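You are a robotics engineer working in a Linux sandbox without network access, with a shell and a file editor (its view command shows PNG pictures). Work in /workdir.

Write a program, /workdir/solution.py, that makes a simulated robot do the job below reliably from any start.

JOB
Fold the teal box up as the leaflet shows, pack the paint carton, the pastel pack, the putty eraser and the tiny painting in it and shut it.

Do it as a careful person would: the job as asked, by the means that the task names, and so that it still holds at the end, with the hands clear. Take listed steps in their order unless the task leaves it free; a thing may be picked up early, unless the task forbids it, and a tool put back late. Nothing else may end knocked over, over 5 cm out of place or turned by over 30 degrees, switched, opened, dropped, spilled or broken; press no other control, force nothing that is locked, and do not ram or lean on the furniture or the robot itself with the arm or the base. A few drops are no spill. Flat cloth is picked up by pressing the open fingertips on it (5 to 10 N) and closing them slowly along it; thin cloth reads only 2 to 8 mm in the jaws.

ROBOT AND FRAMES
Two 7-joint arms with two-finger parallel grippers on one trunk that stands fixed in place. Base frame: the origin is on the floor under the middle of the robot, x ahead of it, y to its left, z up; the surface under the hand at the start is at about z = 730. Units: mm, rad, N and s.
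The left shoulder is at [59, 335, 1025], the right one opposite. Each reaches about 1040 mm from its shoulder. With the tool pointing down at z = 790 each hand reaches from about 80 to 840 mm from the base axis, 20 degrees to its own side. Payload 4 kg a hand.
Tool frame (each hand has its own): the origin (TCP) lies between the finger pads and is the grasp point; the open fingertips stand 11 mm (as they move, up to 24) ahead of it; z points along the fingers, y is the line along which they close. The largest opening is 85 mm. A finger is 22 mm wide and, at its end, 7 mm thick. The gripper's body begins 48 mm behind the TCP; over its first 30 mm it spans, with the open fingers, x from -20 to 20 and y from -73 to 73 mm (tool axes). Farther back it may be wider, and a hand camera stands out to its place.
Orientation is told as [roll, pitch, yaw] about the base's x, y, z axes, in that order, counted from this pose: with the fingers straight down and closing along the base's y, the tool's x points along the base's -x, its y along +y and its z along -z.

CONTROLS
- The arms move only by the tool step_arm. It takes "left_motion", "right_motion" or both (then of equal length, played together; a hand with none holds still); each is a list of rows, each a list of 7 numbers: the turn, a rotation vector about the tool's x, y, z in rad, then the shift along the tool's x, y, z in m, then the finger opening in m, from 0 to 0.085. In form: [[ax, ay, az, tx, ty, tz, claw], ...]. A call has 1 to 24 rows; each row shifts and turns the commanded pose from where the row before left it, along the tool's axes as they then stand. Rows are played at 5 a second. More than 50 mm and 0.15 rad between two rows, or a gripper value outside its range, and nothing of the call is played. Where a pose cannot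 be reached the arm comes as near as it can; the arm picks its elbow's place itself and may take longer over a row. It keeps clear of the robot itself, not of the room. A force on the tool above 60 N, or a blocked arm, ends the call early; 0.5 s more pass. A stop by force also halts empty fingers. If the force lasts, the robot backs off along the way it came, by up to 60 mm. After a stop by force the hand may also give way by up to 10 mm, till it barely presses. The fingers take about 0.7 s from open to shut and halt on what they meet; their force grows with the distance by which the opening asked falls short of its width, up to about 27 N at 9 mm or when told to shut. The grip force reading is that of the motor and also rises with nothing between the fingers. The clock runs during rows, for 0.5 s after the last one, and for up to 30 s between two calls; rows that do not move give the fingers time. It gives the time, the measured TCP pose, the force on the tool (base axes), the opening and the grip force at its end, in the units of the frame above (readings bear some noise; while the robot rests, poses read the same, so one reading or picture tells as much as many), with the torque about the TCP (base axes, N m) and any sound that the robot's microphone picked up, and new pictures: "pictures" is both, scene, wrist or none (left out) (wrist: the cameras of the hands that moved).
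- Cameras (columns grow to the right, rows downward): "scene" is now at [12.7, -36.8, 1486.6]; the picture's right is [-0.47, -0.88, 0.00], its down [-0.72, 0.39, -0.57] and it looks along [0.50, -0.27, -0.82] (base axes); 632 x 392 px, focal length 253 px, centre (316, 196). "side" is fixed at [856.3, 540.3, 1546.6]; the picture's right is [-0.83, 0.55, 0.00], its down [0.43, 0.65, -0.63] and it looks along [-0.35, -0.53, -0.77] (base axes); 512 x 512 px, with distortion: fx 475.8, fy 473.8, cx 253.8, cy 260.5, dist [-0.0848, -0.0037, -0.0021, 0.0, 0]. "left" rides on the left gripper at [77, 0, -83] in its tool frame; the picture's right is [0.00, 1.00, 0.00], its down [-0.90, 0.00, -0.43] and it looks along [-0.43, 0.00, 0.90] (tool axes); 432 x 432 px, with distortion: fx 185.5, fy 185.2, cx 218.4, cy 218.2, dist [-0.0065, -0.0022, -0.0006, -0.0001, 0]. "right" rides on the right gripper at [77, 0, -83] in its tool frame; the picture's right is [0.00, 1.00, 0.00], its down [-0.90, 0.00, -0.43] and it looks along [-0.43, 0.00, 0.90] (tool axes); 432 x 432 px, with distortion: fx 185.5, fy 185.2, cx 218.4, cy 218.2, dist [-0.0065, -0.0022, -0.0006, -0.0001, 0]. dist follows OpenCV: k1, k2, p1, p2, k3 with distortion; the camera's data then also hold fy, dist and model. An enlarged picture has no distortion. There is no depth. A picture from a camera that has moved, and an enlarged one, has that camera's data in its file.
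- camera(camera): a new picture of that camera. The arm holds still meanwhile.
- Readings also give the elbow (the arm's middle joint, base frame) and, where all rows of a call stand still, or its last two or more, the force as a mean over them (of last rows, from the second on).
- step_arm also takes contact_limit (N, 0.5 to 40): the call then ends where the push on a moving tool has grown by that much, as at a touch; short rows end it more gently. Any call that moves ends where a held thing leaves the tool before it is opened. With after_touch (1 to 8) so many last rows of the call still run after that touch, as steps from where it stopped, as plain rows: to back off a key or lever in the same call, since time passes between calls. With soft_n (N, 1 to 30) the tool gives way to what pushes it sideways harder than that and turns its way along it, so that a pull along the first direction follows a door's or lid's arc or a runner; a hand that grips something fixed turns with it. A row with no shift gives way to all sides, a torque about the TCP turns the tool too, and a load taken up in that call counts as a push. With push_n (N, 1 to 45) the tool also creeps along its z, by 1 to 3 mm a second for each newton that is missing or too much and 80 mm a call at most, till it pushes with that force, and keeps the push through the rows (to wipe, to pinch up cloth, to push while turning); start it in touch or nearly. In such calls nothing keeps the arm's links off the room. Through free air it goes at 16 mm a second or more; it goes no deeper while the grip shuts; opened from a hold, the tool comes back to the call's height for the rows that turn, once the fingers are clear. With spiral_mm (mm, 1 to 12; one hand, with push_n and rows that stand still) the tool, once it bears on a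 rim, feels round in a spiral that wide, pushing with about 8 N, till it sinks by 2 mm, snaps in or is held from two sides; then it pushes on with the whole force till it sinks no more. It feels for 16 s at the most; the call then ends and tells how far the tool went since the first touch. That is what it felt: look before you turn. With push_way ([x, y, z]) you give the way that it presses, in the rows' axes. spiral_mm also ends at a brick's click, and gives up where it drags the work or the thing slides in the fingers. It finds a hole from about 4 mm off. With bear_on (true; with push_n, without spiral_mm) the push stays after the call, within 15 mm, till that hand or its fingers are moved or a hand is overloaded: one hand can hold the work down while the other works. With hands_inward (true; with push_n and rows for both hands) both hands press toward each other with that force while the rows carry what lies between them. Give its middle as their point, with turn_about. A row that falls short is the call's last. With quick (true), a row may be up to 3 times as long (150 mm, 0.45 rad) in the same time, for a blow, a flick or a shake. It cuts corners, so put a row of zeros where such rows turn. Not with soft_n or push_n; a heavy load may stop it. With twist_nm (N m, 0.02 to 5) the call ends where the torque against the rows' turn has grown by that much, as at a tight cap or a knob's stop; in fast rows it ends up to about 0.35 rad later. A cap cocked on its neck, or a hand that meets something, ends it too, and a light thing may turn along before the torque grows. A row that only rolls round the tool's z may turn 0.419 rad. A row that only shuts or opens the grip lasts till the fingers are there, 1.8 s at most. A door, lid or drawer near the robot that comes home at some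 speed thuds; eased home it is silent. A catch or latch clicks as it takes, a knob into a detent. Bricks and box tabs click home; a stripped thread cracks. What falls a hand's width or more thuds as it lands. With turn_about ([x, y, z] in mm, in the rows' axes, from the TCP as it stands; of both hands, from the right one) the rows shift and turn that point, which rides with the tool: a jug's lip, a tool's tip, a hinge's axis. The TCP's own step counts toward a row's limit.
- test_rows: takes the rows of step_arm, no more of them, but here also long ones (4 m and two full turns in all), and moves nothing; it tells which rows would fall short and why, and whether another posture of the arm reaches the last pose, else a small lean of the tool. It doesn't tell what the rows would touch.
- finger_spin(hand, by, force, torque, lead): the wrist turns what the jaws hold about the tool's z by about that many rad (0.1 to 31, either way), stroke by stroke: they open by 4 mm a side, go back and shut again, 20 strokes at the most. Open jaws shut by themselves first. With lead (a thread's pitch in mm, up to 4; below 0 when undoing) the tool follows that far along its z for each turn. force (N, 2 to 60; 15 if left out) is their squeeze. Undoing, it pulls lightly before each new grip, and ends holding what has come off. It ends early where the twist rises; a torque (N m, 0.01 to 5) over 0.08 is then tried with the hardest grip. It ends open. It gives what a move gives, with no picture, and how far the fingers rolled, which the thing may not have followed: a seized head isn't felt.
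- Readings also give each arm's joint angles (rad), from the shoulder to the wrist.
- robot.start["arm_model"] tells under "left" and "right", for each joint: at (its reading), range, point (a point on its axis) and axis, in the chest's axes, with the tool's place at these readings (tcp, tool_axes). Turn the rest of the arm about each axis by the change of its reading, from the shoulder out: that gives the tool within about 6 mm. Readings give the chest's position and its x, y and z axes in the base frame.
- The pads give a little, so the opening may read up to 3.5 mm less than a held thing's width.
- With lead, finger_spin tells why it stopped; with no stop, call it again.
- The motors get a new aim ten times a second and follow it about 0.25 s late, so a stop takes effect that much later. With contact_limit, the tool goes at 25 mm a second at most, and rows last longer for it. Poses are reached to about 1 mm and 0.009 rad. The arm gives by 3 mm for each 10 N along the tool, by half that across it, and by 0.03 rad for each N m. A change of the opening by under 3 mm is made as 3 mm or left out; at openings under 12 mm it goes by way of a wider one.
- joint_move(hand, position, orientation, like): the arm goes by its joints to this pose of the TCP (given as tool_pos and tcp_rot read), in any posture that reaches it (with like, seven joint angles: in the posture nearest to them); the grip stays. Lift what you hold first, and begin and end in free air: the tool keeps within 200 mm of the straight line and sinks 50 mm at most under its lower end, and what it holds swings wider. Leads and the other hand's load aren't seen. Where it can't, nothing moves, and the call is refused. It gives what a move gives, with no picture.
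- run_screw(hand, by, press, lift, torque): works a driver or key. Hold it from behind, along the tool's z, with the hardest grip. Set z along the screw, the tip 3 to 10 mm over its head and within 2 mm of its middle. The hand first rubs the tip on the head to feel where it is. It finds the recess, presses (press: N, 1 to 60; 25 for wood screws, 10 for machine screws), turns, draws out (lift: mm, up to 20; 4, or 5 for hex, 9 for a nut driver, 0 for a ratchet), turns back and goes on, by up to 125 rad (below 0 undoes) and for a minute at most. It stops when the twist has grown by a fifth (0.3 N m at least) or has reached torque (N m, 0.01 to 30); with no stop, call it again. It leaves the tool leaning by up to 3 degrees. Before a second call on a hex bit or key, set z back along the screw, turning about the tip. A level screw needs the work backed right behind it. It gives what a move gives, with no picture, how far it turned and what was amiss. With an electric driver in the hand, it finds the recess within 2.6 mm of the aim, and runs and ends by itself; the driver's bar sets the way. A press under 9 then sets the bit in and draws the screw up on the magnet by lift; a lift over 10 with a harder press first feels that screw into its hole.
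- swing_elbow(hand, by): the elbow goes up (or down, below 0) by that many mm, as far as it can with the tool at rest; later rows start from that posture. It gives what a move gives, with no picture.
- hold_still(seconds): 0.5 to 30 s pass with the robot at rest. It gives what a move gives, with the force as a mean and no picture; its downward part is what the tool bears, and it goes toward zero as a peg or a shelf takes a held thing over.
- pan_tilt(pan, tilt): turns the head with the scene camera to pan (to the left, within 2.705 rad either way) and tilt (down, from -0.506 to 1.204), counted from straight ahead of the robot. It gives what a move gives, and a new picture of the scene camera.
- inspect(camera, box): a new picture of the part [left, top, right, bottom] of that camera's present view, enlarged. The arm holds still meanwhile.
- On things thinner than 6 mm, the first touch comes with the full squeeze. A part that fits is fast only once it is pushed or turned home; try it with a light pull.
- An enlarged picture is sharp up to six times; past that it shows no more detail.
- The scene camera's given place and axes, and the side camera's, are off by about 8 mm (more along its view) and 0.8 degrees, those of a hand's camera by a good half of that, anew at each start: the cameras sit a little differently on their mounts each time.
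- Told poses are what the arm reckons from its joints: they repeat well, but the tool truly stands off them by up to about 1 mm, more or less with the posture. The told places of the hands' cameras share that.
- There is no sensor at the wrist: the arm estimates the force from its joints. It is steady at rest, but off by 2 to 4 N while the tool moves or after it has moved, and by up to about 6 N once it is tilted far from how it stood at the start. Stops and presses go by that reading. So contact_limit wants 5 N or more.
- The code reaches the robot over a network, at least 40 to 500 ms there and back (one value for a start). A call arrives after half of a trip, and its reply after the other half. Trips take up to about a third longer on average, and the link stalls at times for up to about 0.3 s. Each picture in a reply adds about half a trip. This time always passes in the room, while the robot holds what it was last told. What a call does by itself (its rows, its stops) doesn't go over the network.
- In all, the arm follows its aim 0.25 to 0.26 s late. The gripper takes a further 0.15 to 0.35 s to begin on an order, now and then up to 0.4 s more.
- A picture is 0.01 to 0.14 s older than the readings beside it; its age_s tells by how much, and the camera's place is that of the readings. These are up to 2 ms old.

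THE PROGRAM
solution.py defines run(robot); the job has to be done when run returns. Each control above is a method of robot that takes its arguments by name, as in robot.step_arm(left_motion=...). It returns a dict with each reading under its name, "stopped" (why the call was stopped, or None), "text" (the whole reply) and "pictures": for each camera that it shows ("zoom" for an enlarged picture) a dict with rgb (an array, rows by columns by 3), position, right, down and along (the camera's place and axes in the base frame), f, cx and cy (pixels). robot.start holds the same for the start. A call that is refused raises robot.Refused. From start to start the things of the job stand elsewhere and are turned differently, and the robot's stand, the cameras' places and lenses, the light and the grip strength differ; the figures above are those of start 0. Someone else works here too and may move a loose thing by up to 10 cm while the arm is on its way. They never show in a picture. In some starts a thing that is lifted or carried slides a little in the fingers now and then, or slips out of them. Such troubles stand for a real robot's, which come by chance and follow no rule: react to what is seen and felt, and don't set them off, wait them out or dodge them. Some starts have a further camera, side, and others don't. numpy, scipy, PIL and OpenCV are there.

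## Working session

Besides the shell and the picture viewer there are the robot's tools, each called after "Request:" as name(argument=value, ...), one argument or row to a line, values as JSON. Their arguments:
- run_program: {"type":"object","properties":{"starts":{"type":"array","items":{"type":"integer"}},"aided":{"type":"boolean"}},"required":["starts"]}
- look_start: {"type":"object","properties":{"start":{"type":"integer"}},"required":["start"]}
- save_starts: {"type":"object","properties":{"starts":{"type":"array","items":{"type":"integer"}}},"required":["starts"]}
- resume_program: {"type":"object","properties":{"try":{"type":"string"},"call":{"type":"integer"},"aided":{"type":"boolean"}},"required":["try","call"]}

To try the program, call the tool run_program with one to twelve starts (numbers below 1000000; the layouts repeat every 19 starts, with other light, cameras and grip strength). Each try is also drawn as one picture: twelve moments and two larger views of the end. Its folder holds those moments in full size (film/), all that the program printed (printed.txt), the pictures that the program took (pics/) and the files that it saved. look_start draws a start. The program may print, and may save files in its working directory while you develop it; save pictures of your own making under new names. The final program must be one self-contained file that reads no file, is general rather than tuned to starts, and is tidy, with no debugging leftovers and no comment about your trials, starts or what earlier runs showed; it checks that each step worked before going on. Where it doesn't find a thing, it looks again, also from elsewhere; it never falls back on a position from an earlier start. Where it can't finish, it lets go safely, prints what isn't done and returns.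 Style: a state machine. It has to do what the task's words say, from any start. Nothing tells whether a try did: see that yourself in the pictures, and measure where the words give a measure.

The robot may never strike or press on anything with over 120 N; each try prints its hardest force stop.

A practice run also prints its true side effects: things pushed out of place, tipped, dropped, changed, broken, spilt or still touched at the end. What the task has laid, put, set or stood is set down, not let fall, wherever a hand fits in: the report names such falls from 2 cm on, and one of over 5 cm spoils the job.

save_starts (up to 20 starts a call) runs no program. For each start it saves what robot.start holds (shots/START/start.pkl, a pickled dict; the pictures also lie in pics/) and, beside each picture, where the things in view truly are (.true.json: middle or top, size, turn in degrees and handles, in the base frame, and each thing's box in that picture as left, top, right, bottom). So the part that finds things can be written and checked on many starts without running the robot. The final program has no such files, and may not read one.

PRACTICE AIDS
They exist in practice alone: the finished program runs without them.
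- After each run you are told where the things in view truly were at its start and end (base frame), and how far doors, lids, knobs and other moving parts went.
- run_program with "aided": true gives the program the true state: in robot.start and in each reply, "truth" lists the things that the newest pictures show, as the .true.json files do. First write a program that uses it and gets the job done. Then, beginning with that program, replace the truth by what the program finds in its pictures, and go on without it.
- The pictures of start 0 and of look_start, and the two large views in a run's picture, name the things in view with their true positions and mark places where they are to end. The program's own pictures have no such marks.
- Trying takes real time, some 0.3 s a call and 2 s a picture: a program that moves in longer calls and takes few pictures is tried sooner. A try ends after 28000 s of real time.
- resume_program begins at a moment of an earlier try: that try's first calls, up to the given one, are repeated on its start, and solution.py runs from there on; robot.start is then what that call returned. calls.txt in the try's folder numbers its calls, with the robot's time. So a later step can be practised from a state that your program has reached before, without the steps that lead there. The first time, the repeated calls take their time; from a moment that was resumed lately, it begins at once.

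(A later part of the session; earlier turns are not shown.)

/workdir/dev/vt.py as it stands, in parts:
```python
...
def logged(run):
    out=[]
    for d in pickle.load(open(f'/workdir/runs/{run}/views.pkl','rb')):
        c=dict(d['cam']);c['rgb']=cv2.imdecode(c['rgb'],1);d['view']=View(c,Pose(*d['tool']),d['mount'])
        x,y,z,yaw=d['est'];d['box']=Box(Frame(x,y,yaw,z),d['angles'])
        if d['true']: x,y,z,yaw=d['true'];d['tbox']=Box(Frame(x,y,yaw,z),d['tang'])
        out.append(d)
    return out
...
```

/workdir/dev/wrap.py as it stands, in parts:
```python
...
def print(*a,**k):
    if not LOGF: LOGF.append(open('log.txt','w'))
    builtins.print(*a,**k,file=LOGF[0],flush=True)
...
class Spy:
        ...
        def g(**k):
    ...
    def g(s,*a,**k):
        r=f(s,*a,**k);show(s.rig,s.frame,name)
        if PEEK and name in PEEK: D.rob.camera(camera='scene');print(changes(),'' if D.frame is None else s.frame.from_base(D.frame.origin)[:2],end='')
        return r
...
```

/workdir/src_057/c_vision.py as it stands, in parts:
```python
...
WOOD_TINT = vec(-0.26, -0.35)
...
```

```bash
cd /workdir; for s in 42 43; do grep -v '^$' runs/058_start$s/log.txt | sed -n '/== wings/,$p' | cut -c1-170 | head -16; done; for s in 44 45 50; do grep STOP runs/058_start$s/log.txt | cut -c1-120; done; grep -v '^$' runs/058_start50/log.txt | sed -n '/== pack/,$p' | cut -c1-200 | head -30;  grep -v '^$' runs/058_start45/log.txt | sed -n '/== pack/,$p' | cut -c1-200 | head -40
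```

```text
== wings #228 t564
  #234 sh 0.89 mv [-0.5 -2.4] err [1. 0.] 0.5 |  |
   STOP 236 stopped in row 11 (right hand): the arm was blocked; the commanded pose is now the measured one
  #239 sh 0.96 mv [-0.1  1.7] err [1.6 0.2] 0.5 |  |
   lift (4.3,0.3 F-1,-2) (-2.1,0.0 F3,1) (-4.7,0.0 F4,-0) (-7.6,0.2 F8,-1) (-9.6,1.2 F10,-2) (-11.2,2.3 F12,-2) (-12.9,3.3 F14,-3) (-14.0,4.1 F16,-2) (-41.1,38.0 F7,5)
  #252 sh 0.97 mv [-5.7 -4.8] err [1.9 0.3] 0.3 | RWg=35 | RWg 28/35
== wings #252 t610
  #261 sh 0.95 mv [ 0.2 -0.3] err [2.1 0.2] 0.3 | RWg=93 | RWg 93/93
== wings #261 t643
  #268 sh 0.87 mv [-0.9 -4.5] err [1.6 0.4] 0.6 |  |
   STOP 270 stopped in row 11 (right hand): the arm was blocked; the commanded pose is now the measured one
   STOP 271 stopped in row 11 (right hand): the arm was blocked; the commanded pose is now the measured one
   STOP 272 stopped in row 11 (right hand): the arm was blocked; the commanded pose is now the measured one
== recover #272 t668
  #286 sh 0.88 mv [3.7 9.1] err [1.3 0.4] 0.3 |  |
== wings #286 t694
== wings #224 t546
  #231 sh 0.91 mv [ 0.3 -0.8] err [ 1.  -0.5] -0.1 |  |
   STOP 233 stopped in row 11 (right hand): the arm was blocked; the commanded pose is now the measured one
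  #236 sh 0.98 mv [1.1 3. ] err [ 0.8 -0.8] 0.4 |  |
   lift (4.3,-0.1 F2,1) (-1.1,0.3 F8,-1) (-1.8,0.8 F13,-2) (-2.5,3.0 F16,-2) (-3.0,3.8 F20,-3) (-30.3,38.3 F10,8)
  #246 sh 0.95 mv [0.  0.5] err [ 1.  -0.4] 0.3 | RWg=35 | RWg 28/35
== wings #246 t592
  #255 sh 0.99 mv [-0.3  0.4] err [1.  0.1] 0.3 | RWg=94 | RWg 93/94
== wings #255 t624
  #262 sh 0.90 mv [-1.4 -3.6] err [ 0.9 -0.7] -0.2 |  |
   STOP 264 stopped in row 11 (right hand): the arm was blocked; the commanded pose is now the measured one
   STOP 265 stopped in row 11 (right hand): the arm was blocked; the commanded pose is now the measured one
   STOP 266 stopped in row 11 (right hand): the arm was blocked; the commanded pose is now the measured one
== recover #266 t649
  #280 sh 0.88 mv [4.2 6.9] err [ 0.8 -0.3] 0.4 |  |
== wings #280 t675
   STOP 232 stopped in row 11 (right hand): the arm was blocked; the commanded pose is now the measured one
   STOP 263 stopped in row 11 (right hand): the arm was blocked; the commanded pose is now the measured one
   STOP 264 stopped in row 11 (right hand): the arm was blocked; the commanded pose is now the measured one
   STOP 298 stopped in row 11 (right hand): the arm was blocked; the commanded pose is now the measured one
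   STOP 299 stopped in row 11 (right hand): the arm was blocked; the commanded pose is now the measured one
   STOP 284 stopped in row 11 (right hand): the arm was blocked; the commanded pose is now the measured one
   STOP 315 stopped in row 11 (right hand): the arm was blocked; the commanded pose is now the measured one
   STOP 431 stopped in row 12 (right hand): the held thing left the tool; the commanded pose is now the measured one
   STOP 270 stopped in row 11 (right hand): the arm was blocked; the commanded pose is now the measured one
   STOP 302 stopped in row 11 (right hand): the arm was blocked; the commanded pose is now the measured one
== pack #364 t870
  #366 sh 0.60 mv [ 0.1 -0. ] err [2. 1.] -0.1 |  | BW 38/90? LID 6/-0
== pick #366 t873 <tiny p q0.83 e[-0.9 -1.6] -1> <paint  q0.84 e[-0.9 -0.4] 0>
== put #372 t888 (check_grip z73.3 w27.9 g33) [paint  q0.40 off[-1.5  2. ] e[-0.2 -1.6] 1] (leave z9.9 w27.9 g32)
== pack #380 t903
  #382 sh 0.61 mv [0.  0.1] err [2. 1.] -0.1 | BW=42 RBE=87 | BW 38/42? LID 6/-0 [paint  q0.89 off[1.  1.5] e[-0.1 -0.8] -1]
== pick #382 t907 <pastel q0.84 e[-0.5  0. ] 0>
== put #388 t921 (check_grip z72.9 w48.1 g33) [pastel q0.44 off[-0.5  0.5] e[-0.8  0.1] -1] (leave z11.9 w48.1 g33)
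== pack #396 t935
  #398 sh 0.59 mv [ 0.4 -0.1] err [2.3 0.9] -0.2 |  | BW 38/42? LID 6/-0 [paint  q0.89 off[1.  1.5] e[ 0.  -0.5] -1] [pastel q0.81 off[-0.5 -0.5] e[-0.2  1.8] 0]
== pick #398 t939 <tiny p q0.88 e[-0.   1.1] -1> <putty  q0.10 MISS>
== search #400 t943 <putty  q0.67 e[-0.5  0. ] 0>
== pick #408 t954 <tiny p q0.89 e[-0.   1.1] -2> <putty  q0.10 MISS>
== search #410 t956 <putty  q0.45 e[ 0.4 -2.5] -4>
== pick #418 t968 <tiny p q0.88 e[-0.2  1.6] -1> <putty  q0.13 MISS>
== search #420 t970 <putty  q0.64 e[-0.8  2.1] 2>
== pick #428 t982 <tiny p q0.88 e[-0.2  1.6] -1> <putty  q0.00 MISS>
== search #430 t985 <putty  q0.63 e[-1.4  1.6] -0>
== pick #438 t996 <tiny p q0.88 e[-0.7  1.3] -1> <putty  q0.02 MISS>
== search #440 t999 <putty  q0.43 e[-0.9  2.5] -2>
== pick #448 t1010 <tiny p q0.88 e[-0.   1.1] -2> <putty  q0.09 MISS>
== search #450 t1013 <putty  q0.36 e[-0.3  2. ] 2>
== pick #458 t1024 <tiny p q0.89 e[-0.2  1.6] -1> <putty  q0.00 MISS>
== search #460 t1027 <putty  q0.63 e[ 1.4 -1.6] -2>
== pick #468 t1038 <tiny p q0.88 e[-0.5  0.9] -2> <putty  q0.07 MISS>
== search #470 t1041 <putty  q0.65 e[0.1 1.5] 0>
== pick #478 t1052
END pick #478 t1052 RS=89 FW=89 RFE=90 BW=42 RBE=87 WT=88 IW=91 LS=89 LFE=90 RWg=93 FL=47 LID=-0 LWg=95 LBE=87
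== pack #362 t961
  #364 sh 0.69 mv [-0.1  0.1] err [ 1.8 -0.7] -0.5 |  | BW 44/82? LID 6/13
== pick #364 t963 <pastel q0.92 e[-1.4 -0.6] 0> <paint  q0.82 e[0.2 0.4] 0> (leave z5.1 w17.9 g0)
== pack #371 t982
  #373 sh 0.64 mv [0.1 0.1] err [ 1.8 -0.6] -0.4 | BW=40 | BW 44/40? LID 6/13
== pick #373 t987 <pastel q0.92 e[-1.4 -0.6] 0> <paint  q0.68 e[ 0.3 -0.6] 0>
== pick #375 t993 <pastel q0.86 e[-1.1  0.1] 0> <paint  q0.85 e[ 0.3 -0.6] 0>
== put #381 t1006 (check_grip z73.0 w27.9 g32) [paint  q0.41 off[0.4 2.5] e[ 1.3 -2. ] 1] (leave z8.9 w27.9 g32)
== pack #390 t1028
  #392 sh 0.69 mv [-0.1 -0.2] err [ 1.6 -0.9] -0.1 |  | BW 44/40? LID 6/13 [paint  q0.86 off[2.4 4.1] e[-1.  -1.2] -0]
== pick #392 t1032 <pastel q0.89 e[-0.1 -1.1] 0>
== put #398 t1047 (check_grip z73.5 w48.0 g33) [pastel q0.45 off[-2.1  1.9] e[ 1.9 -1.2] -0] (leave z9.8 w48.0 g33)
== pack #406 t1064
  #408 sh 0.69 mv [0.1 0.2] err [ 1.7 -0.7] -0.0 |  | BW 44/40? LID 6/13 [paint  q0.85 off[2.4 4.1] e[-1.2 -1. ] -1] [pastel q0.86 off[-0.   0.5] e[ 2.  -0.1] 0]
== pick #408 t1068 <putty  q0.83 e[1.1 0.4] 0>
== put #414 t1082 (check_grip z71.7 w45.2 g33) [putty  q0.50 off[0.5 0.5] e[-1.1 -0.2] 0] (leave z8.5 w45.2 g33)
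== pack #422 t1100
  #424 sh 0.67 mv [0.2 0.2] err [ 1.9 -0.5] -0.0 |  | BW 44/40? LID 6/13 [paint  q0.87 off[1.4 4. ] e[-0.4 -0.8] -1] [pastel q0.72 off[-3.5  0.4] e[5.3 0.2] 0] [putty  q0.58 off[0.5 1. ] e[-0.9 -1.2] 
== pick #424 t1104 <tiny p q0.88 e[ 2.1 -1.7] -0>
== put #430 t1119
   STOP 431 stopped in row 12 (right hand): the held thing left the tool; the commanded pose is now the measured one
== pack #431 t1122
  #433 sh 0.66 mv [-0.2 -0.1] err [ 1.7 -0.6] -0.0 |  | BW 44/40? LID 6/13 [paint  q0.85 off[1.9 4.1] e[-0.8 -1. ] -1] [pastel q0.69 off[-3.5 -0.1] e[5.4 0.5] 0] [putty  q0.60 off[-0.  1.] e[-0.2 -1.1
== pick #433 t1125 <tiny p q0.83 e[ 2.5 -0.2] -0>
== pick #435 t1128 <tiny p q0.85 e[ 1.7 -1.3] -0>
== put #441 t1140 (check_grip z73.1 w69.9 g34) [tiny p q0.40 off[-1.4 -2.1] e[2.7 1.2] 0] (leave z8.6 w69.9 g33)
== pack #449 t1157
  #451 sh 0.66 mv [ 0.  -0.1] err [ 1.7 -0.8] -0.0 |  | BW 44/40? LID 6/13 [paint  q0.83 off[1.9 4.1] e[-0.6 -1. ] -0] [pastel q0.62 off[-3.5  0.9] e[ 5.6 -0.7] 2] [putty  q0.59 off[-0.  1.] e[-0.2 -0
== shut #451 t1160
    push_back #457 l [-0.2 82.7 58.9] F[ 2.2 -0.2  2.8] w0 el559 | r [  0.2 -93.2  37.1] F[ 2.2 -3.   2.1] w0 el-134 | BW=89 LID=20 RBE=90 [-2.   1.6]
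     roll_lid #460 l [-0.4 47.9 58.6] F[ 0.4 -0.4  3.5] w83 el340 | r [  0.3 -94.   37.5] F[ 1.9 -4.9  0.3] w0 el-134 | BW=90 LBE=90 LID=64 [-1.6 -0.4]
  #465 sh 0.90 mv [-1.3 -9.3] err [-0.1  0.6] -0.3 | LID=66 | LID 66/66
    tuck_flap #476 l [-0.5 46.7 45.4] F[0.7 0.  3. ] w78 el215 | r [  0.  -91.9  54.7] F[ 1.7 -0.8  0.6] w0 el-52 | BW=88 LID=91 FL=89 [-0.3 -0.4]
    press_lid #482 l [ -0.2  66.5 105.6] F[ 1.9 -0.8  1.7] w79 el238 | r [  0.4 -55.6 109.8] F[ 2.6 -2.5 -0.4] w0 el-52 | 
  #485 sh 0.84 mv [ 1.4 -0.7] err [1.8 0.1] 0.2 | LID=94 IW=93 WT=86 FL=86 | LID 90/94
END done #486 t1251 BW=88 LBE=89 LS=89 LID=94 LWg=94 RBE=89 FW=89 RS=89 LFE=90 RWg=92 IW=93 WT=86 RFE=90 FL=86
```

```bash
cd /workdir; cat > dev/t4.py <<'EOF'
exec(open('dev/vt.py').read())
lg={d['call']:d for d in logged('058_start50')}
ims=[]
for c in (400,402):
    v=lg[c]['view'];g=lambda x:cv2.cvtColor((x*255).astype(np.uint8),cv2.COLOR_GRAY2BGR)
    ims.append(np.hstack([v.camera['rgb'][:,:,::-1],g(v.thing),g(v.hues['yellow']),g(v.wood)]))
    rgb=v.camera['rgb'].astype(np.float32);t=np.diff(np.log(cv2.GaussianBlur(rgb,(0,0),.7)+6),axis=2)
    w=(np.abs(t-WOOD_TINT)<(.12,.17)).all(2)&(v.clear>0);print(w.sum(),np.median(t[w],axis=0)-WOOD_TINT)
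cv2.imwrite('pics/t4.png',np.vstack(ims))
EOF
python3 dev/t4.py
```

```text
82355 [0.03 0.01]
70528 [ 0.03 -0.02]
```

View /workdir/pics/t4.png

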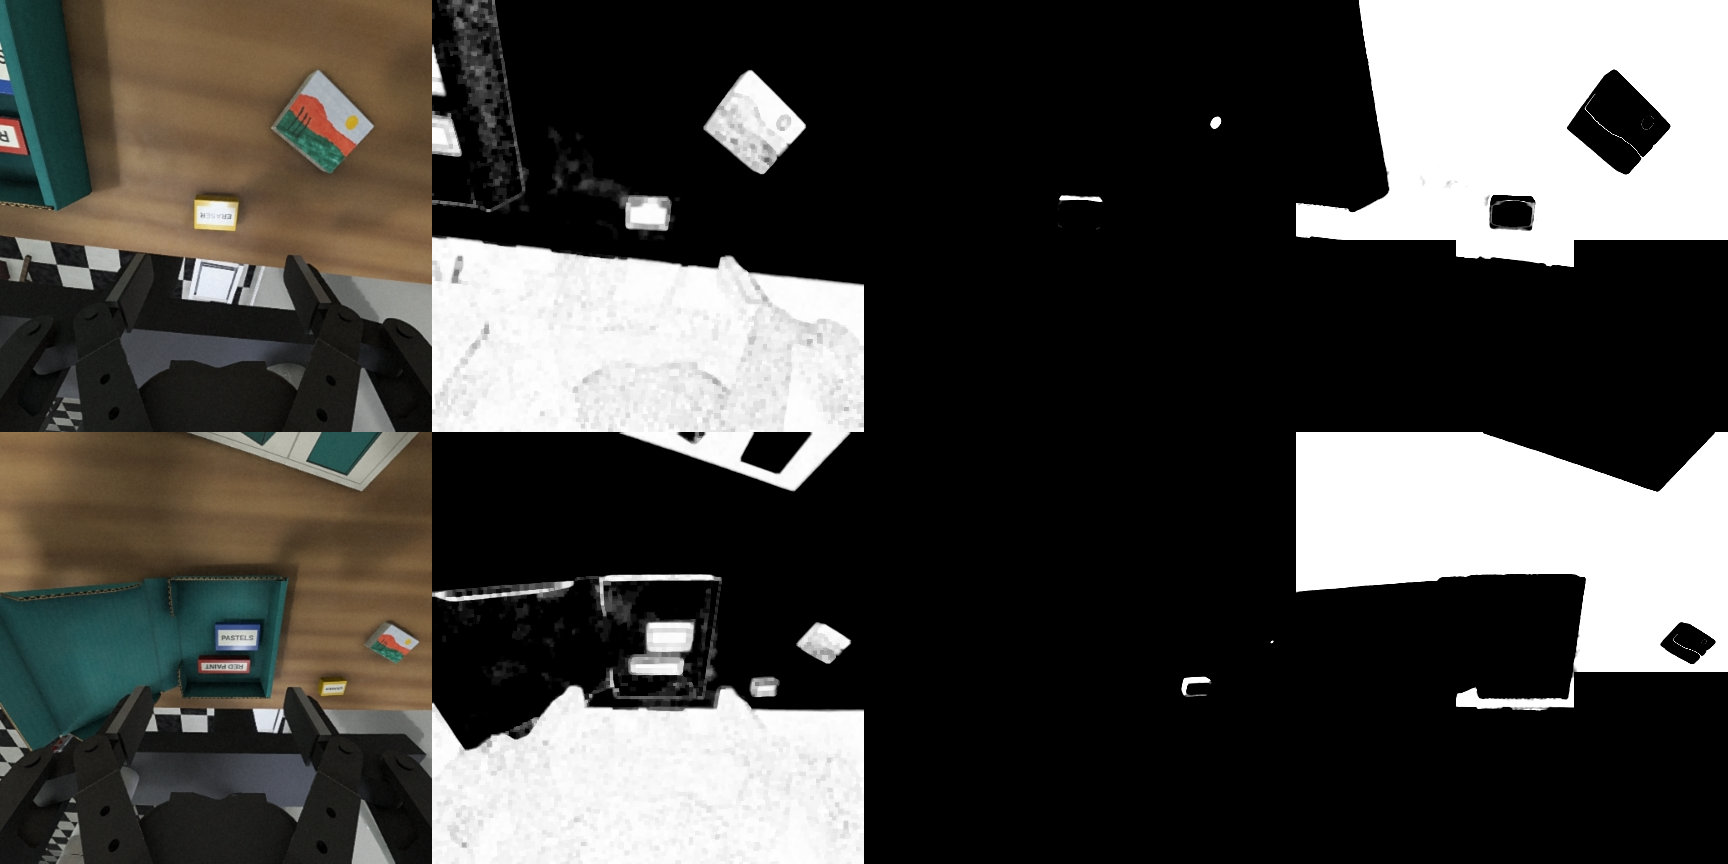

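```bash
cd /workdir; ls; wc -l src/*; cat build.sh; cat src/a_rig*
```

```text
build.sh
dev
info.py
info2.py
mont.py
pics
rect.py
runs
shots
solution.py
src
src_050
src_057
start0
  271 src/a_rig.py
  147 src/b_model.py
  265 src/c_vision.py
  164 src/d_room.py
  319 src/e_folder.py
   92 src/e_packer.py
  456 src/f_job.py
 1714 total
#!/bin/bash
# build.sh final | dev [python lines] ; SNAP=file resumes
cd /workdir
if [ "$1" = final ]; then cat src/*.py > solution.py; else
cat src/*.py dev/wrap.py > solution.py; echo "$2" >> solution.py
[ -n "$SNAP" ] && echo "RESUME='$(base64 -w0 $SNAP)'" >> solution.py; fi
python3 -c "import ast;ast.parse(open('solution.py').read())" && python3 -c "exec(open('solution.py').read())"
"""Fold the teal box, pack the four art things in it and shut it.

The wrist cameras find the blank, the things and the free room on the table.
The blank is slid to a place that both arms reach and folded in the leaflet's
order: one hand holds it down while the other bends each crease well past its
angle, since card springs back. Every step is checked in a picture and done
again where it fell short.

Units are mm, degrees and newtons. The box frame has its origin on the table
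under the middle of the floor, u toward the right side and v toward the lid.
"""
import re
from collections import Counter, namedtuple
from contextlib import suppress

import cv2
import numpy as np
from scipy import ndimage, optimize
from scipy.spatial.transform import Rotation

L, R = "left", "right"
X, Y, Z = np.eye(3)
Pose = namedtuple("Pose", "p axes width")


class GiveUp(Exception):
    """The job cannot be carried on."""


class Jam(Exception):
    """A move was stopped by force or fell short."""


class Slip(Exception):
    """A carried thing left the fingers."""


# ---------------------------------------------------------------- geometry

def vec(*values):
    return np.array(values, float)


def sin(angle):
    return np.sin(np.radians(angle))


def cos(angle):
    return np.cos(np.radians(angle))


def wrap(angle, period=360):
    return (angle + period / 2) % period - period / 2


def turn(axis, angle):
    return Rotation.from_rotvec(axis / np.linalg.norm(axis) * np.radians(angle)).as_matrix()


def down(yaw):
    """Tool axes with the fingers down; at yaw 0 the camera is on the robot's side."""
    return turn(Z, yaw) @ np.diag([-1.0, 1.0, -1.0])


def tip_length(width):
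    """How far the fingertips stand ahead of the TCP at this opening."""
    return 24 - 57.15 * (0.9957 - np.sqrt(1 - (width / 114.3 - 0.0924) ** 2))


FINGERS = np.array([(x, y * (7 if z > -7 else 12), z)
                    for x in (-11, 11) for y in (-1, 1) for z in np.arange(-40, 0.1, 0.5)])
FINGERTIPS = FINGERS[FINGERS[:, 2] == 0]
HAND_OUTLINE = np.array([(-52, -45, 0), (-52, 45, 0), (-20, -70, 0), (-20, 70, 0), (20, -70, 0),
                         (20, 70, 0), (95, -30, 0), (95, 30, 0)])


def lead(axes, way):
    """How far the shut fingertips stand out from their middle in a direction."""
    return (FINGERTIPS @ axes.T @ way).max()


class Frame:
    """A frame that lies flat on the table."""

    def __init__(self, x, y, yaw, z):
        self.origin = vec(x, y, z)
        self.yaw = yaw
        self.axes = turn(Z, yaw)

    def to_base(self, points):
        return self.origin + np.asarray(points, float) @ self.axes.T

    def from_base(self, points):
        return (np.asarray(points, float) - self.origin) @ self.axes

    def moved(self, dx=0, dy=0, dyaw=0):
        x, y, z = self.origin
        return Frame(x + dx, y + dy, self.yaw + dyaw, z)

    def within(self, u, v, yaw):
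        """Another flat frame, given in this one."""
        x, y, z = self.to_base((u, v, 0))
        return Frame(x, y, self.yaw + yaw, z)

    def tip(self, point, axes, width=0):
        """The pose that puts the middle of the fingertips at a point of this frame."""
        axes = self.axes @ axes
        return Pose(self.to_base(point) - axes[:, 2] * tip_length(width), axes, width)


# ---------------------------------------------------------------- the arms

SHOULDER = {L: vec(60, 335, 1025), R: vec(60, -335, 1025)}
YAW_RANGE = {L: (-70, 250), R: (20, 340)}
WRIST_LENGTH = 310
WRIST_RANGE = (258, 722)


def reach_margin(hand, pose):
    """By how much the wrist lies within the shell that it can reach."""
    wrist = pose.p - WRIST_LENGTH * pose.axes[:, 2]
    distance = np.linalg.norm(wrist - SHOULDER[hand])
    return min(distance - WRIST_RANGE[0], WRIST_RANGE[1] - distance)


def leaned(hand, pose, axis=None, limit=25):
    """The pose, leaned about its fingertips as little as brings it within reach.

    Without an axis it leans toward the shoulder or away from it.
    """
    length = tip_length(pose.width)
    tip = pose.p + length * pose.axes[:, 2]
    axis = np.cross(Z, tip - SHOULDER[hand]) if axis is None else axis
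    best = pose
    for lean in sorted(range(-limit, limit + 1), key=abs):
        axes = turn(axis, lean) @ pose.axes
        option = Pose(tip - length * axes[:, 2], axes, pose.width)
        if reach_margin(hand, option) > reach_margin(hand, best):
            best = option
        if reach_margin(hand, best) >= 0:
            break
    return best


def hand_yaw(hand, axes):
    """The tool's yaw, counted within the range of that hand's last joint."""
    middle = np.mean(YAW_RANGE[hand])
    return middle + wrap(np.degrees(np.arctan2(-axes[1, 0], -axes[0, 0])) - middle)


class Rig:
    """Both arms, driven by absolute poses."""

    def __init__(self, robot):
        self.robot = robot
        self.state = robot.start
        self.aim = {}
        self.carrying = False
        for hand in (L, R):
            self.aim[hand] = self.pose(hand)._replace(width=min(85, self.width(hand)))

    def width(self, hand):
        return self.state[hand + "_width"]

    def force(self, hand):
        return np.array(self.state[hand + "_wrist_force"], float)

    def pose(self, hand):
        axes = Rotation.from_euler("xyz", self.state[hand + "_tcp_rot"]).as_matrix() @ down(0)
        return Pose(np.array(self.state[hand + "_tool_pos"], float), axes, self.width(hand))

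    def fingertips(self, hand):
        pose = self.pose(hand)
        return pose.p + pose.axes[:, 2] * tip_length(pose.width)

    def sync(self, hand):
        """Take the measured pose for the commanded one."""
        self.aim[hand] = self.pose(hand)._replace(width=self.aim[hand].width)

    def subdivide(self, paths, step, swing):
        """Cut the paths of the hands into steps short enough for a row each."""
        last = {hand: self.aim[hand] for hand in paths}
        steps = []
        for goals in zip(*paths.values()):
            goals = dict(zip(paths, goals))
            spin = {h: Rotation.from_matrix(last[h].axes.T @ goals[h].axes).as_rotvec()
                    for h in paths}
            need = max(max(np.linalg.norm(goals[h].p - last[h].p) / step,
                           np.degrees(np.linalg.norm(spin[h])) / swing) for h in paths)
            count = max(1, int(np.ceil(need - 1e-6)))
            for part in np.arange(1, count + 1) / count:
                steps.append({h: Pose(last[h].p + part * (goals[h].p - last[h].p),
                                      last[h].axes @ Rotation.from_rotvec(part * spin[h]).as_matrix(),
                                      goals[h].width) for h in paths})
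            last = goals
        return steps

    def rows(self, hand, poses):
        rows, last = [], self.aim[hand]
        for pose in poses:
            spin = Rotation.from_matrix(last.axes.T @ pose.axes).as_rotvec()
            shift = last.axes.T @ (pose.p - last.p) / 1000
            rows.append([float(x) for x in (*spin, *shift, np.clip(pose.width, 0, 85) / 1000)])
            last = pose
        return rows

    def play(self, paths, step=40, swing=7.5, settle=1, **options):
        """Move the hands through their poses together. True if a touch ended the move."""
        steps = self.subdivide(paths, step, swing)
        steps += steps[-1:] * settle
        while steps:
            batch, steps = steps[:24], steps[24:]
            motions = {h + "_motion": self.rows(h, [s[h] for s in batch]) for h in paths}
            self.state = self.robot.step_arm(**motions, **options)
            self.aim.update(batch[-1])
            stopped = self.state["stopped"] or ""
            short = re.search(r"out of reach.*?row (\d+).*?short by ([\d.]+)", self.state["text"])
            if stopped or short or "push_n" in options:
                for hand in paths:
                    self.sync(hand)
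            if "as much as was asked" in stopped:
                return True
            if "left the tool" in stopped:
                if self.carrying:
                    self.carrying = False
                    raise Slip()
                row = re.search(r"row (\d+)", stopped)
                rest = batch[int(row[1]) - 1 if row else -1:]
            elif stopped or (short and float(short[2]) > 10):
                raise Jam(stopped or "a pose is out of reach")
            elif short:
                rest = batch[int(short[1]):]
            else:
                continue
            steps = self.subdivide({h: [s[h] for s in rest + steps] for h in paths}, step, swing)
        return False

    def go(self, hand, *poses, **options):
        return self.play({hand: poses}, **options)

    def shift(self, hand, by, **options):
        aim = self.aim[hand]
        return self.go(hand, aim._replace(p=aim.p + by), **options)

    def grip(self, hand, width, settle=3):
        self.go(hand, self.aim[hand]._replace(width=width), settle=settle)

    def wait(self, seconds):
        self.state = self.robot.hold_still(seconds=seconds)

    def travel(self, hand, goal, height):
        """Go up to a height, across while turning the way the wrist can, and down."""
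        self.sync(hand)
        start = self.aim[hand]
        above = [vec(*pose.p[:2], max(pose.p[2], height)) for pose in (start, goal)]
        yaws = [hand_yaw(hand, pose.axes) for pose in (start, goal)]
        path = [start._replace(p=above[0])]
        if abs(yaws[1] - yaws[0]) > 120:
            path.append(Pose(np.mean(above, axis=0), down(np.mean(yaws)), goal.width))
        path.append(goal._replace(p=above[1]))
        self.go(hand, *(leaned(hand, pose) for pose in path), goal)

    def take_posture(self, hand, pose, joints):
        """Go to a pose in free air, in the posture nearest to these joint angles."""
        angles = Rotation.from_matrix(pose.axes @ down(0).T).as_euler("xyz")
        self.state = self.robot.joint_move(hand=hand, position=pose.p.tolist(),
                                           orientation=angles.tolist(), like=list(joints))
        self.sync(hand)

    def picture(self, hand):
        return self.robot.camera(camera=hand)["pictures"][hand]
```

```bash
cd /workdir; cat src/b_model* src/d_room*
```

```text
# ---------------------------------------------------------------- the box

BOARD = 3.0
Panel = namedtuple("Panel", "parent hinge out outline")
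Edges = namedtuple("Edges", "points along outward owner")


def symmetric(*half):
    return [*half, *((-u, v) for u, v in reversed(half))]


def cut_panels():
    """Each panel's parent, a point of its crease, its way outward and its flat outline."""
    panels = {
        "floor": (None, (0, 0), (0, 1), symmetric((101.5, -81.6), (101.5, 81.5))),
        "front wall": ("floor", (0, -81.6), (0, -1), symmetric((103, -129.7), (103, -81.6))),
        "wall top": ("front wall", (0, -129.7), (0, -1),
                     symmetric((98.7, -136.5), (98.7, -129.7))),
        "inner wall": ("wall top", (0, -136.5), (0, -1),
                       symmetric((96.1, -182.3), (98.7, -136.5))),
        "back wall": ("floor", (0, 81.5), (0, 1), symmetric((103, 81.5), (103, 129.7))),
        "lid": ("back wall", (0, 129.7), (0, 1), symmetric((97.5, 129.7), (97.5, 282.1))),
        "flap": ("lid", (0, 282.1), (0, 1), symmetric((93.4, 282.1), (80.5, 322.3))),
    }
    for side, s in (("left", -1), ("right", 1)):
        parts = {
            "side": ("floor", (101.5, 0), (1, 0),
                     [(101.5, -78.2), (149.5, -78.2), (149.5, 78.2), (101.5, 78.2)]),
            "front ear": (side + " side", (126, -78.2), (0, -1),
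                          [(104.5, -138.3), (137.7, -138.3), (147.7, -118.3), (147.7, -78.2),
                           (104.5, -78.2)]),
            "back ear": (side + " side", (126, 78.2), (0, 1),
                         [(104.5, 78.2), (147.7, 78.2), (147.7, 113.3), (137.7, 133.3),
                          (104.5, 133.3)]),
            "wing": ("lid", (97.2, 205), (1, 0),
                     [(97.2, 135), (107, 138.5), (117, 147.2), (125.3, 157.3), (136.9, 180),
                      (136.9, 260.3), (97.2, 276.8)]),
            "tab": ("inner wall", (57, -182.3), (0, -1),
                    [(41, -185.3), (73, -185.3), (74, -182.3), (40, -182.3)]),
        }
        for part, (parent, hinge, out, outline) in parts.items():
            panels[side + " " + part] = (parent, (s * hinge[0], hinge[1]), (s * out[0], out[1]),
                                         [(s * u, v) for u, v in outline[::s]])
    return {name: Panel(parent, vec(*hinge, BOARD / 2), vec(*out, 0), np.array(outline, float))
            for name, (parent, hinge, out, outline) in panels.items()}


PANELS = cut_panels()


def span(name):
    """How far a panel reaches out from its crease."""
    panel = PANELS[name]
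    return ((panel.outline - panel.hinge[:2]) @ panel.out[:2]).max()


def family(names):
    """The numbers of these panels and of all that hang on them."""
    names = set(names)
    for name, panel in PANELS.items():
        if panel.parent in names:
            names.add(name)
    return [number for number, name in enumerate(PANELS) if name in names]


def inside(outline, points):
    """Which points lie within a convex outline that runs counterclockwise."""
    side = np.roll(outline, -1, axis=0) - outline
    to = points[:, None, :2] - outline
    return (side[:, 0] * to[..., 1] - side[:, 1] * to[..., 0] >= 0).all(axis=1)


def on_blank(points):
    return np.any([inside(panel.outline, points) for panel in PANELS.values()], axis=0)


def panel_edges(spacing=5):
    """Points along the edges of the flat panels, in the middle of the board."""
    rows = []
    for index, panel in enumerate(PANELS.values()):
        for a, b in zip(panel.outline, np.roll(panel.outline, -1, axis=0)):
            length = np.linalg.norm(b - a)
            du, dv = (b - a) / length
            count = int(length / spacing)
            for part in (np.arange(count) + 0.5) / max(count, 1):
                rows.append([*(a + part * (b - a)), BOARD / 2, du, dv, 0, dv, -du, 0, index])
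    rows = np.array(rows)
    return Edges(rows[:, :3], rows[:, 3:6], rows[:, 6:9], rows[:, 9].astype(int))


EDGES = panel_edges()
CUT = ~on_blank(EDGES.points + 0.5 * EDGES.outward)
GRID = np.stack(np.meshgrid(np.arange(-168, 170, 16), np.arange(-200, 345, 16), BOARD / 2),
                axis=-1).reshape(-1, 3)


class Box:
    """Where the box lies and how far each crease is bent."""

    def __init__(self, frame, angles=None):
        self.frame = frame
        self.angles = {**dict.fromkeys(PANELS, 0.0), **(angles or {})}
        self.placing = {None: (frame.axes, frame.origin)}
        for name, panel in PANELS.items():
            axes, origin = self.placing[panel.parent]
            bend = turn(np.cross(panel.out, Z), self.angles[name])
            self.placing[name] = (axes @ bend, origin + axes @ (panel.hinge - bend @ panel.hinge))

    def bent(self, angles):
        return Box(self.frame, {**self.angles, **angles})

    def placed(self, frame):
        return Box(frame, self.angles)

    def to_base(self, name, points):
        axes, origin = self.placing[name]
        return origin + np.asarray(points, float) @ axes.T

    def face_edges(self, eye):
        """The edges in the base frame, on the face of each panel that the eye sees."""
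        axes, origin = (np.array(x)[EDGES.owner] for x in zip(*map(self.placing.get, PANELS)))
        points, along, outward = (np.einsum("nij,nj->ni", axes, x) for x in EDGES[:3])
        points += origin
        normal = axes[:, :, 2]
        facing = np.sign(np.sum(normal * (eye - points), axis=1, keepdims=True))
        return Edges(points + normal * facing * BOARD / 2, along, outward, EDGES.owner)

    def crossings(self, eye, points):
        """For each panel, where the rays from the eye through the points meet it.

        The result is a share of the way to the point, or infinite for a miss.
        """
        shares = []
        for name, panel in PANELS.items():
            axes, origin = self.placing[name]
            start, ray = (eye - origin) @ axes, (points - eye) @ axes
            share = (BOARD / 2 - start[2]) / np.where(np.abs(ray[:, 2]) < 1e-9, 1e-9, ray[:, 2])
            hit = inside(panel.outline, start + share[:, None] * ray) & (share > 0)
            shares.append(np.where(hit, share, np.inf))
        return np.array(shares)

    def surface(self):
        """Points spread over all the panels, in the base frame."""
        return np.vstack([self.to_base(name, GRID[inside(panel.outline, GRID)])
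                          for name, panel in PANELS.items()])



# ---------------------------------------------------------------- the room on the table

CELL = 5
CELLS = np.stack(np.meshgrid(np.arange(100.0, 1000, CELL), np.arange(-720, 680, CELL), 0,
                             indexing="ij"), axis=-1)[:, :, 0]
BLANK = np.vstack([EDGES.points[CUT][::3], GRID[on_blank(GRID)][::2]])
BLANK_MIDDLE = vec(0, 70, 0)

# How a hand leans while it presses the box down.
FROM_FRONT = turn(X, 25) @ down(90)
FROM_BACK = turn(X, -35) @ down(90)
FROM_CORNER = turn(X + Y, -25) @ down(45)

# Where the fingertips and the hands pass while they fold, in the box frame.
FINGER_ROOM = np.array([*((u, v, 0) for u in (-175, 175) for v in range(-130, 240, 20)),
                        *((u, v, 0) for u in range(-20, 70, 20) for v in (-215, 360))])
HAND_ROOM = np.array([*((u, v, 0) for u in (-200, 200) for v in range(-120, 60, 20)),
                      *((u, v, 0) for u in (-185, 185) for v in range(170, 260, 20)),
                      *((u, v, 0) for u in range(-90, 140, 20) for v in (-270, 420))])

# Pairs of points on opposite edges of the blank, each with its way outward.
EDGE_PAIRS = [((vec(0, 322.3, 0), Y), (vec(0, -182.3, 0), -Y)),
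              *(((vec(149.5, v, 0), X), (vec(-149.5, v, 0), -X)) for v in (60, -60)),
              ((vec(136.9, 220, 0), X), (vec(-136.9, 220, 0), -X))]
Contact = namedtuple("Contact", "point out axes")

# The middles and sizes of the walls of the open box; the last one takes in the lid.
WALLS = [(-101.5, 0, 3, 163), (101.5, 0, 3, 163), (0, -78, 203, 10), (0, 177, 203, 200)]
Grasp = namedtuple("Grasp", "side point axes")


def distance_from(frame, size, points):
    """How far points lie outside the footprint of a thing."""
    return np.max(np.abs(frame.from_base(points)[..., :2]) - np.array(size[:2]) / 2, axis=-1)


def contact_pose(hand, frame, contact, gap, height):
    """The pose that holds the shut fingertips at a gap from an edge of the blank."""
    axes = frame.axes.T @ leaned(hand, frame.tip(contact.point, contact.axes)).axes
    return frame.tip(contact.point + contact.out * (lead(axes, -contact.out) + gap)
                     + Z * (lead(axes, -Z) + height), axes)


class Room:
    """How far each place on the table is from what stands in the way."""

    def __init__(self, views, box, things):
        cells = CELLS + Z * box.frame.origin[2]
        bare = np.max([view.at(view.wood, cells) for view in views], axis=0) > 0.6
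        blank = on_blank(box.frame.from_base(cells.reshape(-1, 3))).reshape(bare.shape)
        free = ndimage.binary_closing(ndimage.binary_opening(bare, iterations=2) | blank,
                                      iterations=2)
        self.edge = CELLS[int(np.median(free.argmax(axis=0)[free.any(axis=0)])), 0, 0]
        free |= (CELLS[..., 0] > 150) & (CELLS[..., 0] < self.edge + 20)
        low = np.zeros_like(free)
        for name, frame in things.items():
            low |= distance_from(frame, THINGS[name].size, cells) < 25
        tall = ndimage.binary_opening(~free & ~low, iterations=2)
        self.from_any, self.from_tall = (
            CELL * (ndimage.distance_transform_edt(~x) - ndimage.distance_transform_edt(x))
            for x in (~free, tall))

    @staticmethod
    def crowding(distances, points, wanted):
        """By how much the nearest of the points lacks the wanted distance."""
        cells = (points - CELLS[0, 0])[..., 1::-1] / CELL
        return max(0, wanted - sample(distances, cells).min())

    def hand_crowding(self, pose, wanted):
        return self.crowding(self.from_tall, pose.p + HAND_OUTLINE @ pose.axes.T, wanted)

    def work_place(self, height):
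        """The place for the blank with the most room for folding, within both arms' reach."""
        def cost(frame):
            x, y, _ = frame.origin
            near_wing = frame.tip((-150, 205, 0), down(0))
            extremes = [(L, leaned(L, near_wing, frame.axes[:, 0])),
                        (L, frame.tip((163, 0, 0), down(90))),
                        (L, frame.tip((-35, -25, 110), FROM_CORNER)),
                        (R, frame.tip((131, -100, 0), down(90))),
                        (R, frame.tip((35, 215, 0), turn(X, 40) @ down(90)))]
            return (self.crowding(self.from_any, frame.to_base(np.vstack([BLANK, FINGER_ROOM])), 15)
                    + self.crowding(self.from_tall, frame.to_base(HAND_ROOM), 15)
                    + 3 * max(0, -min(reach_margin(*extreme) for extreme in extremes))
                    + 0.1 * max(0, -reach_margin(L, near_wing))
                    + 2 * max(0, self.edge + 115 - x) + 0.05 * max(0, self.edge + 170 - x)
                    + 0.03 * np.hypot(x - 475, y - 70) + 0.3 * abs(frame.yaw))

        return min((Frame(x, y, yaw, height) for x in range(370, 600, 10)
                    for y in range(-20, 200, 10) for yaw in (-10, 0, 10)), key=cost)

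    def way(self, start, goal):
        """Frames from one place of the blank to another, curving round what is in the way."""
        first, last = start.to_base(BLANK_MIDDLE), goal.to_base(BLANK_MIDDLE)

        def frames(bulge):
            for part in np.linspace(0, 1, 17):
                yaw = start.yaw + part * wrap(goal.yaw - start.yaw)
                middle = first + part * (last - first) + 4 * part * (1 - part) * bulge
                x, y, z = middle - turn(Z, yaw) @ BLANK_MIDDLE
                yield Frame(x, y, yaw, z)

        def cost(bulge):
            return np.linalg.norm(bulge) / 5 + sum(
                self.crowding(self.from_any, frame.to_base(BLANK), 20)
                + max(0, self.edge + 70 - frame.to_base(BLANK_MIDDLE)[0])
                for frame in frames(bulge))

        steps = range(-120, 121, 20)
        return list(frames(min((vec(x, y, 0) for x in steps for y in steps), key=cost)))

    def troubles(self, hand, contact, frames):
        """For each frame, by how much a hand at this contact lacks room or reach."""
        low, high = YAW_RANGE[hand]
        first = hand_yaw(hand, frames[0].axes @ contact.axes)
        for frame in frames:
            pose = contact_pose(hand, frame, contact, 10, 0)
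            yaw = first + frame.yaw - frames[0].yaw
            yield max(self.crowding(self.from_any, pose.p[None], 16), self.hand_crowding(pose, 0),
                      -10 * reach_margin(hand, pose), 10 * (low - yaw), 10 * (yaw - high))

    def best_hold(self, frames):
        """The contacts of both hands that take the blank farthest, and the frames they serve."""
        holds = []
        for pair in EDGE_PAIRS:
            for left, right in (pair, pair[::-1]):
                trouble = [max(0, 10 * (60 - (frame.axes @ (left[0] - right[0]))[1]))
                           for frame in frames]
                contacts = {}
                for hand, edge in ((L, left), (R, right)):
                    options = [Contact(*edge, down(yaw)) for yaw in (90, 180, 0, 270)]
                    troubles = [list(self.troubles(hand, x, frames)) for x in options]
                    best = np.argmin(np.sum(troubles, axis=1))
                    contacts[hand], trouble = options[best], np.maximum(trouble, troubles[best])
                holds.append((contacts, np.maximum.accumulate(trouble)))
        for tolerance in (1, 10, 25):
            contacts, trouble = max(holds, key=lambda hold: np.sum(hold[1] < tolerance))
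            if trouble[4] < tolerance:
                return contacts, frames[:np.sum(trouble < tolerance)]
        raise GiveUp("there is no room to take hold of the blank")

    def best_grasp(self, name, things, box):
        """The way to take a thing that leaves the fingers most room among the others."""
        thing, frame = THINGS[name], things[name]
        obstacles = [(other, THINGS[key].size) for key, other in things.items() if key != name]
        obstacles += [(box.frame.within(u, v, 0), size) for u, v, *size in WALLS]

        def cost(grasp):
            width = thing.size[grasp.side]
            pose = frame.tip(grasp.point, grasp.axes, width)
            fingers = pose.p + np.array([(x, sign * (width / 2 + y), 0) for x in (-11, 0, 11)
                                         for y in (8, 14, 20) for sign in (-1, 1)]) @ pose.axes.T
            gap = min(distance_from(*obstacle, fingers).min() for obstacle in obstacles)
            yaw = hand_yaw(R, pose.axes)
            return (3 * max(0, 5 - gap) + self.hand_crowding(pose, 15)
                    + 0.2 * np.linalg.norm(grasp.point) + 10 * max(0, abs(yaw - 180) - 155)
                    + 0.02 * abs(yaw - 135) + 25 * (grasp.side != thing.grip_side))

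        return min((Grasp(side, offset * np.eye(3)[1 - side], down(90 - 90 * side + flip))
                    for side in (0, 1) for flip in (0, 180) for offset in range(-24, 25, 6)
                    if thing.size[side] <= 75 and abs(offset) <= thing.size[1 - side] / 2 - 15),
                   key=cost)
```

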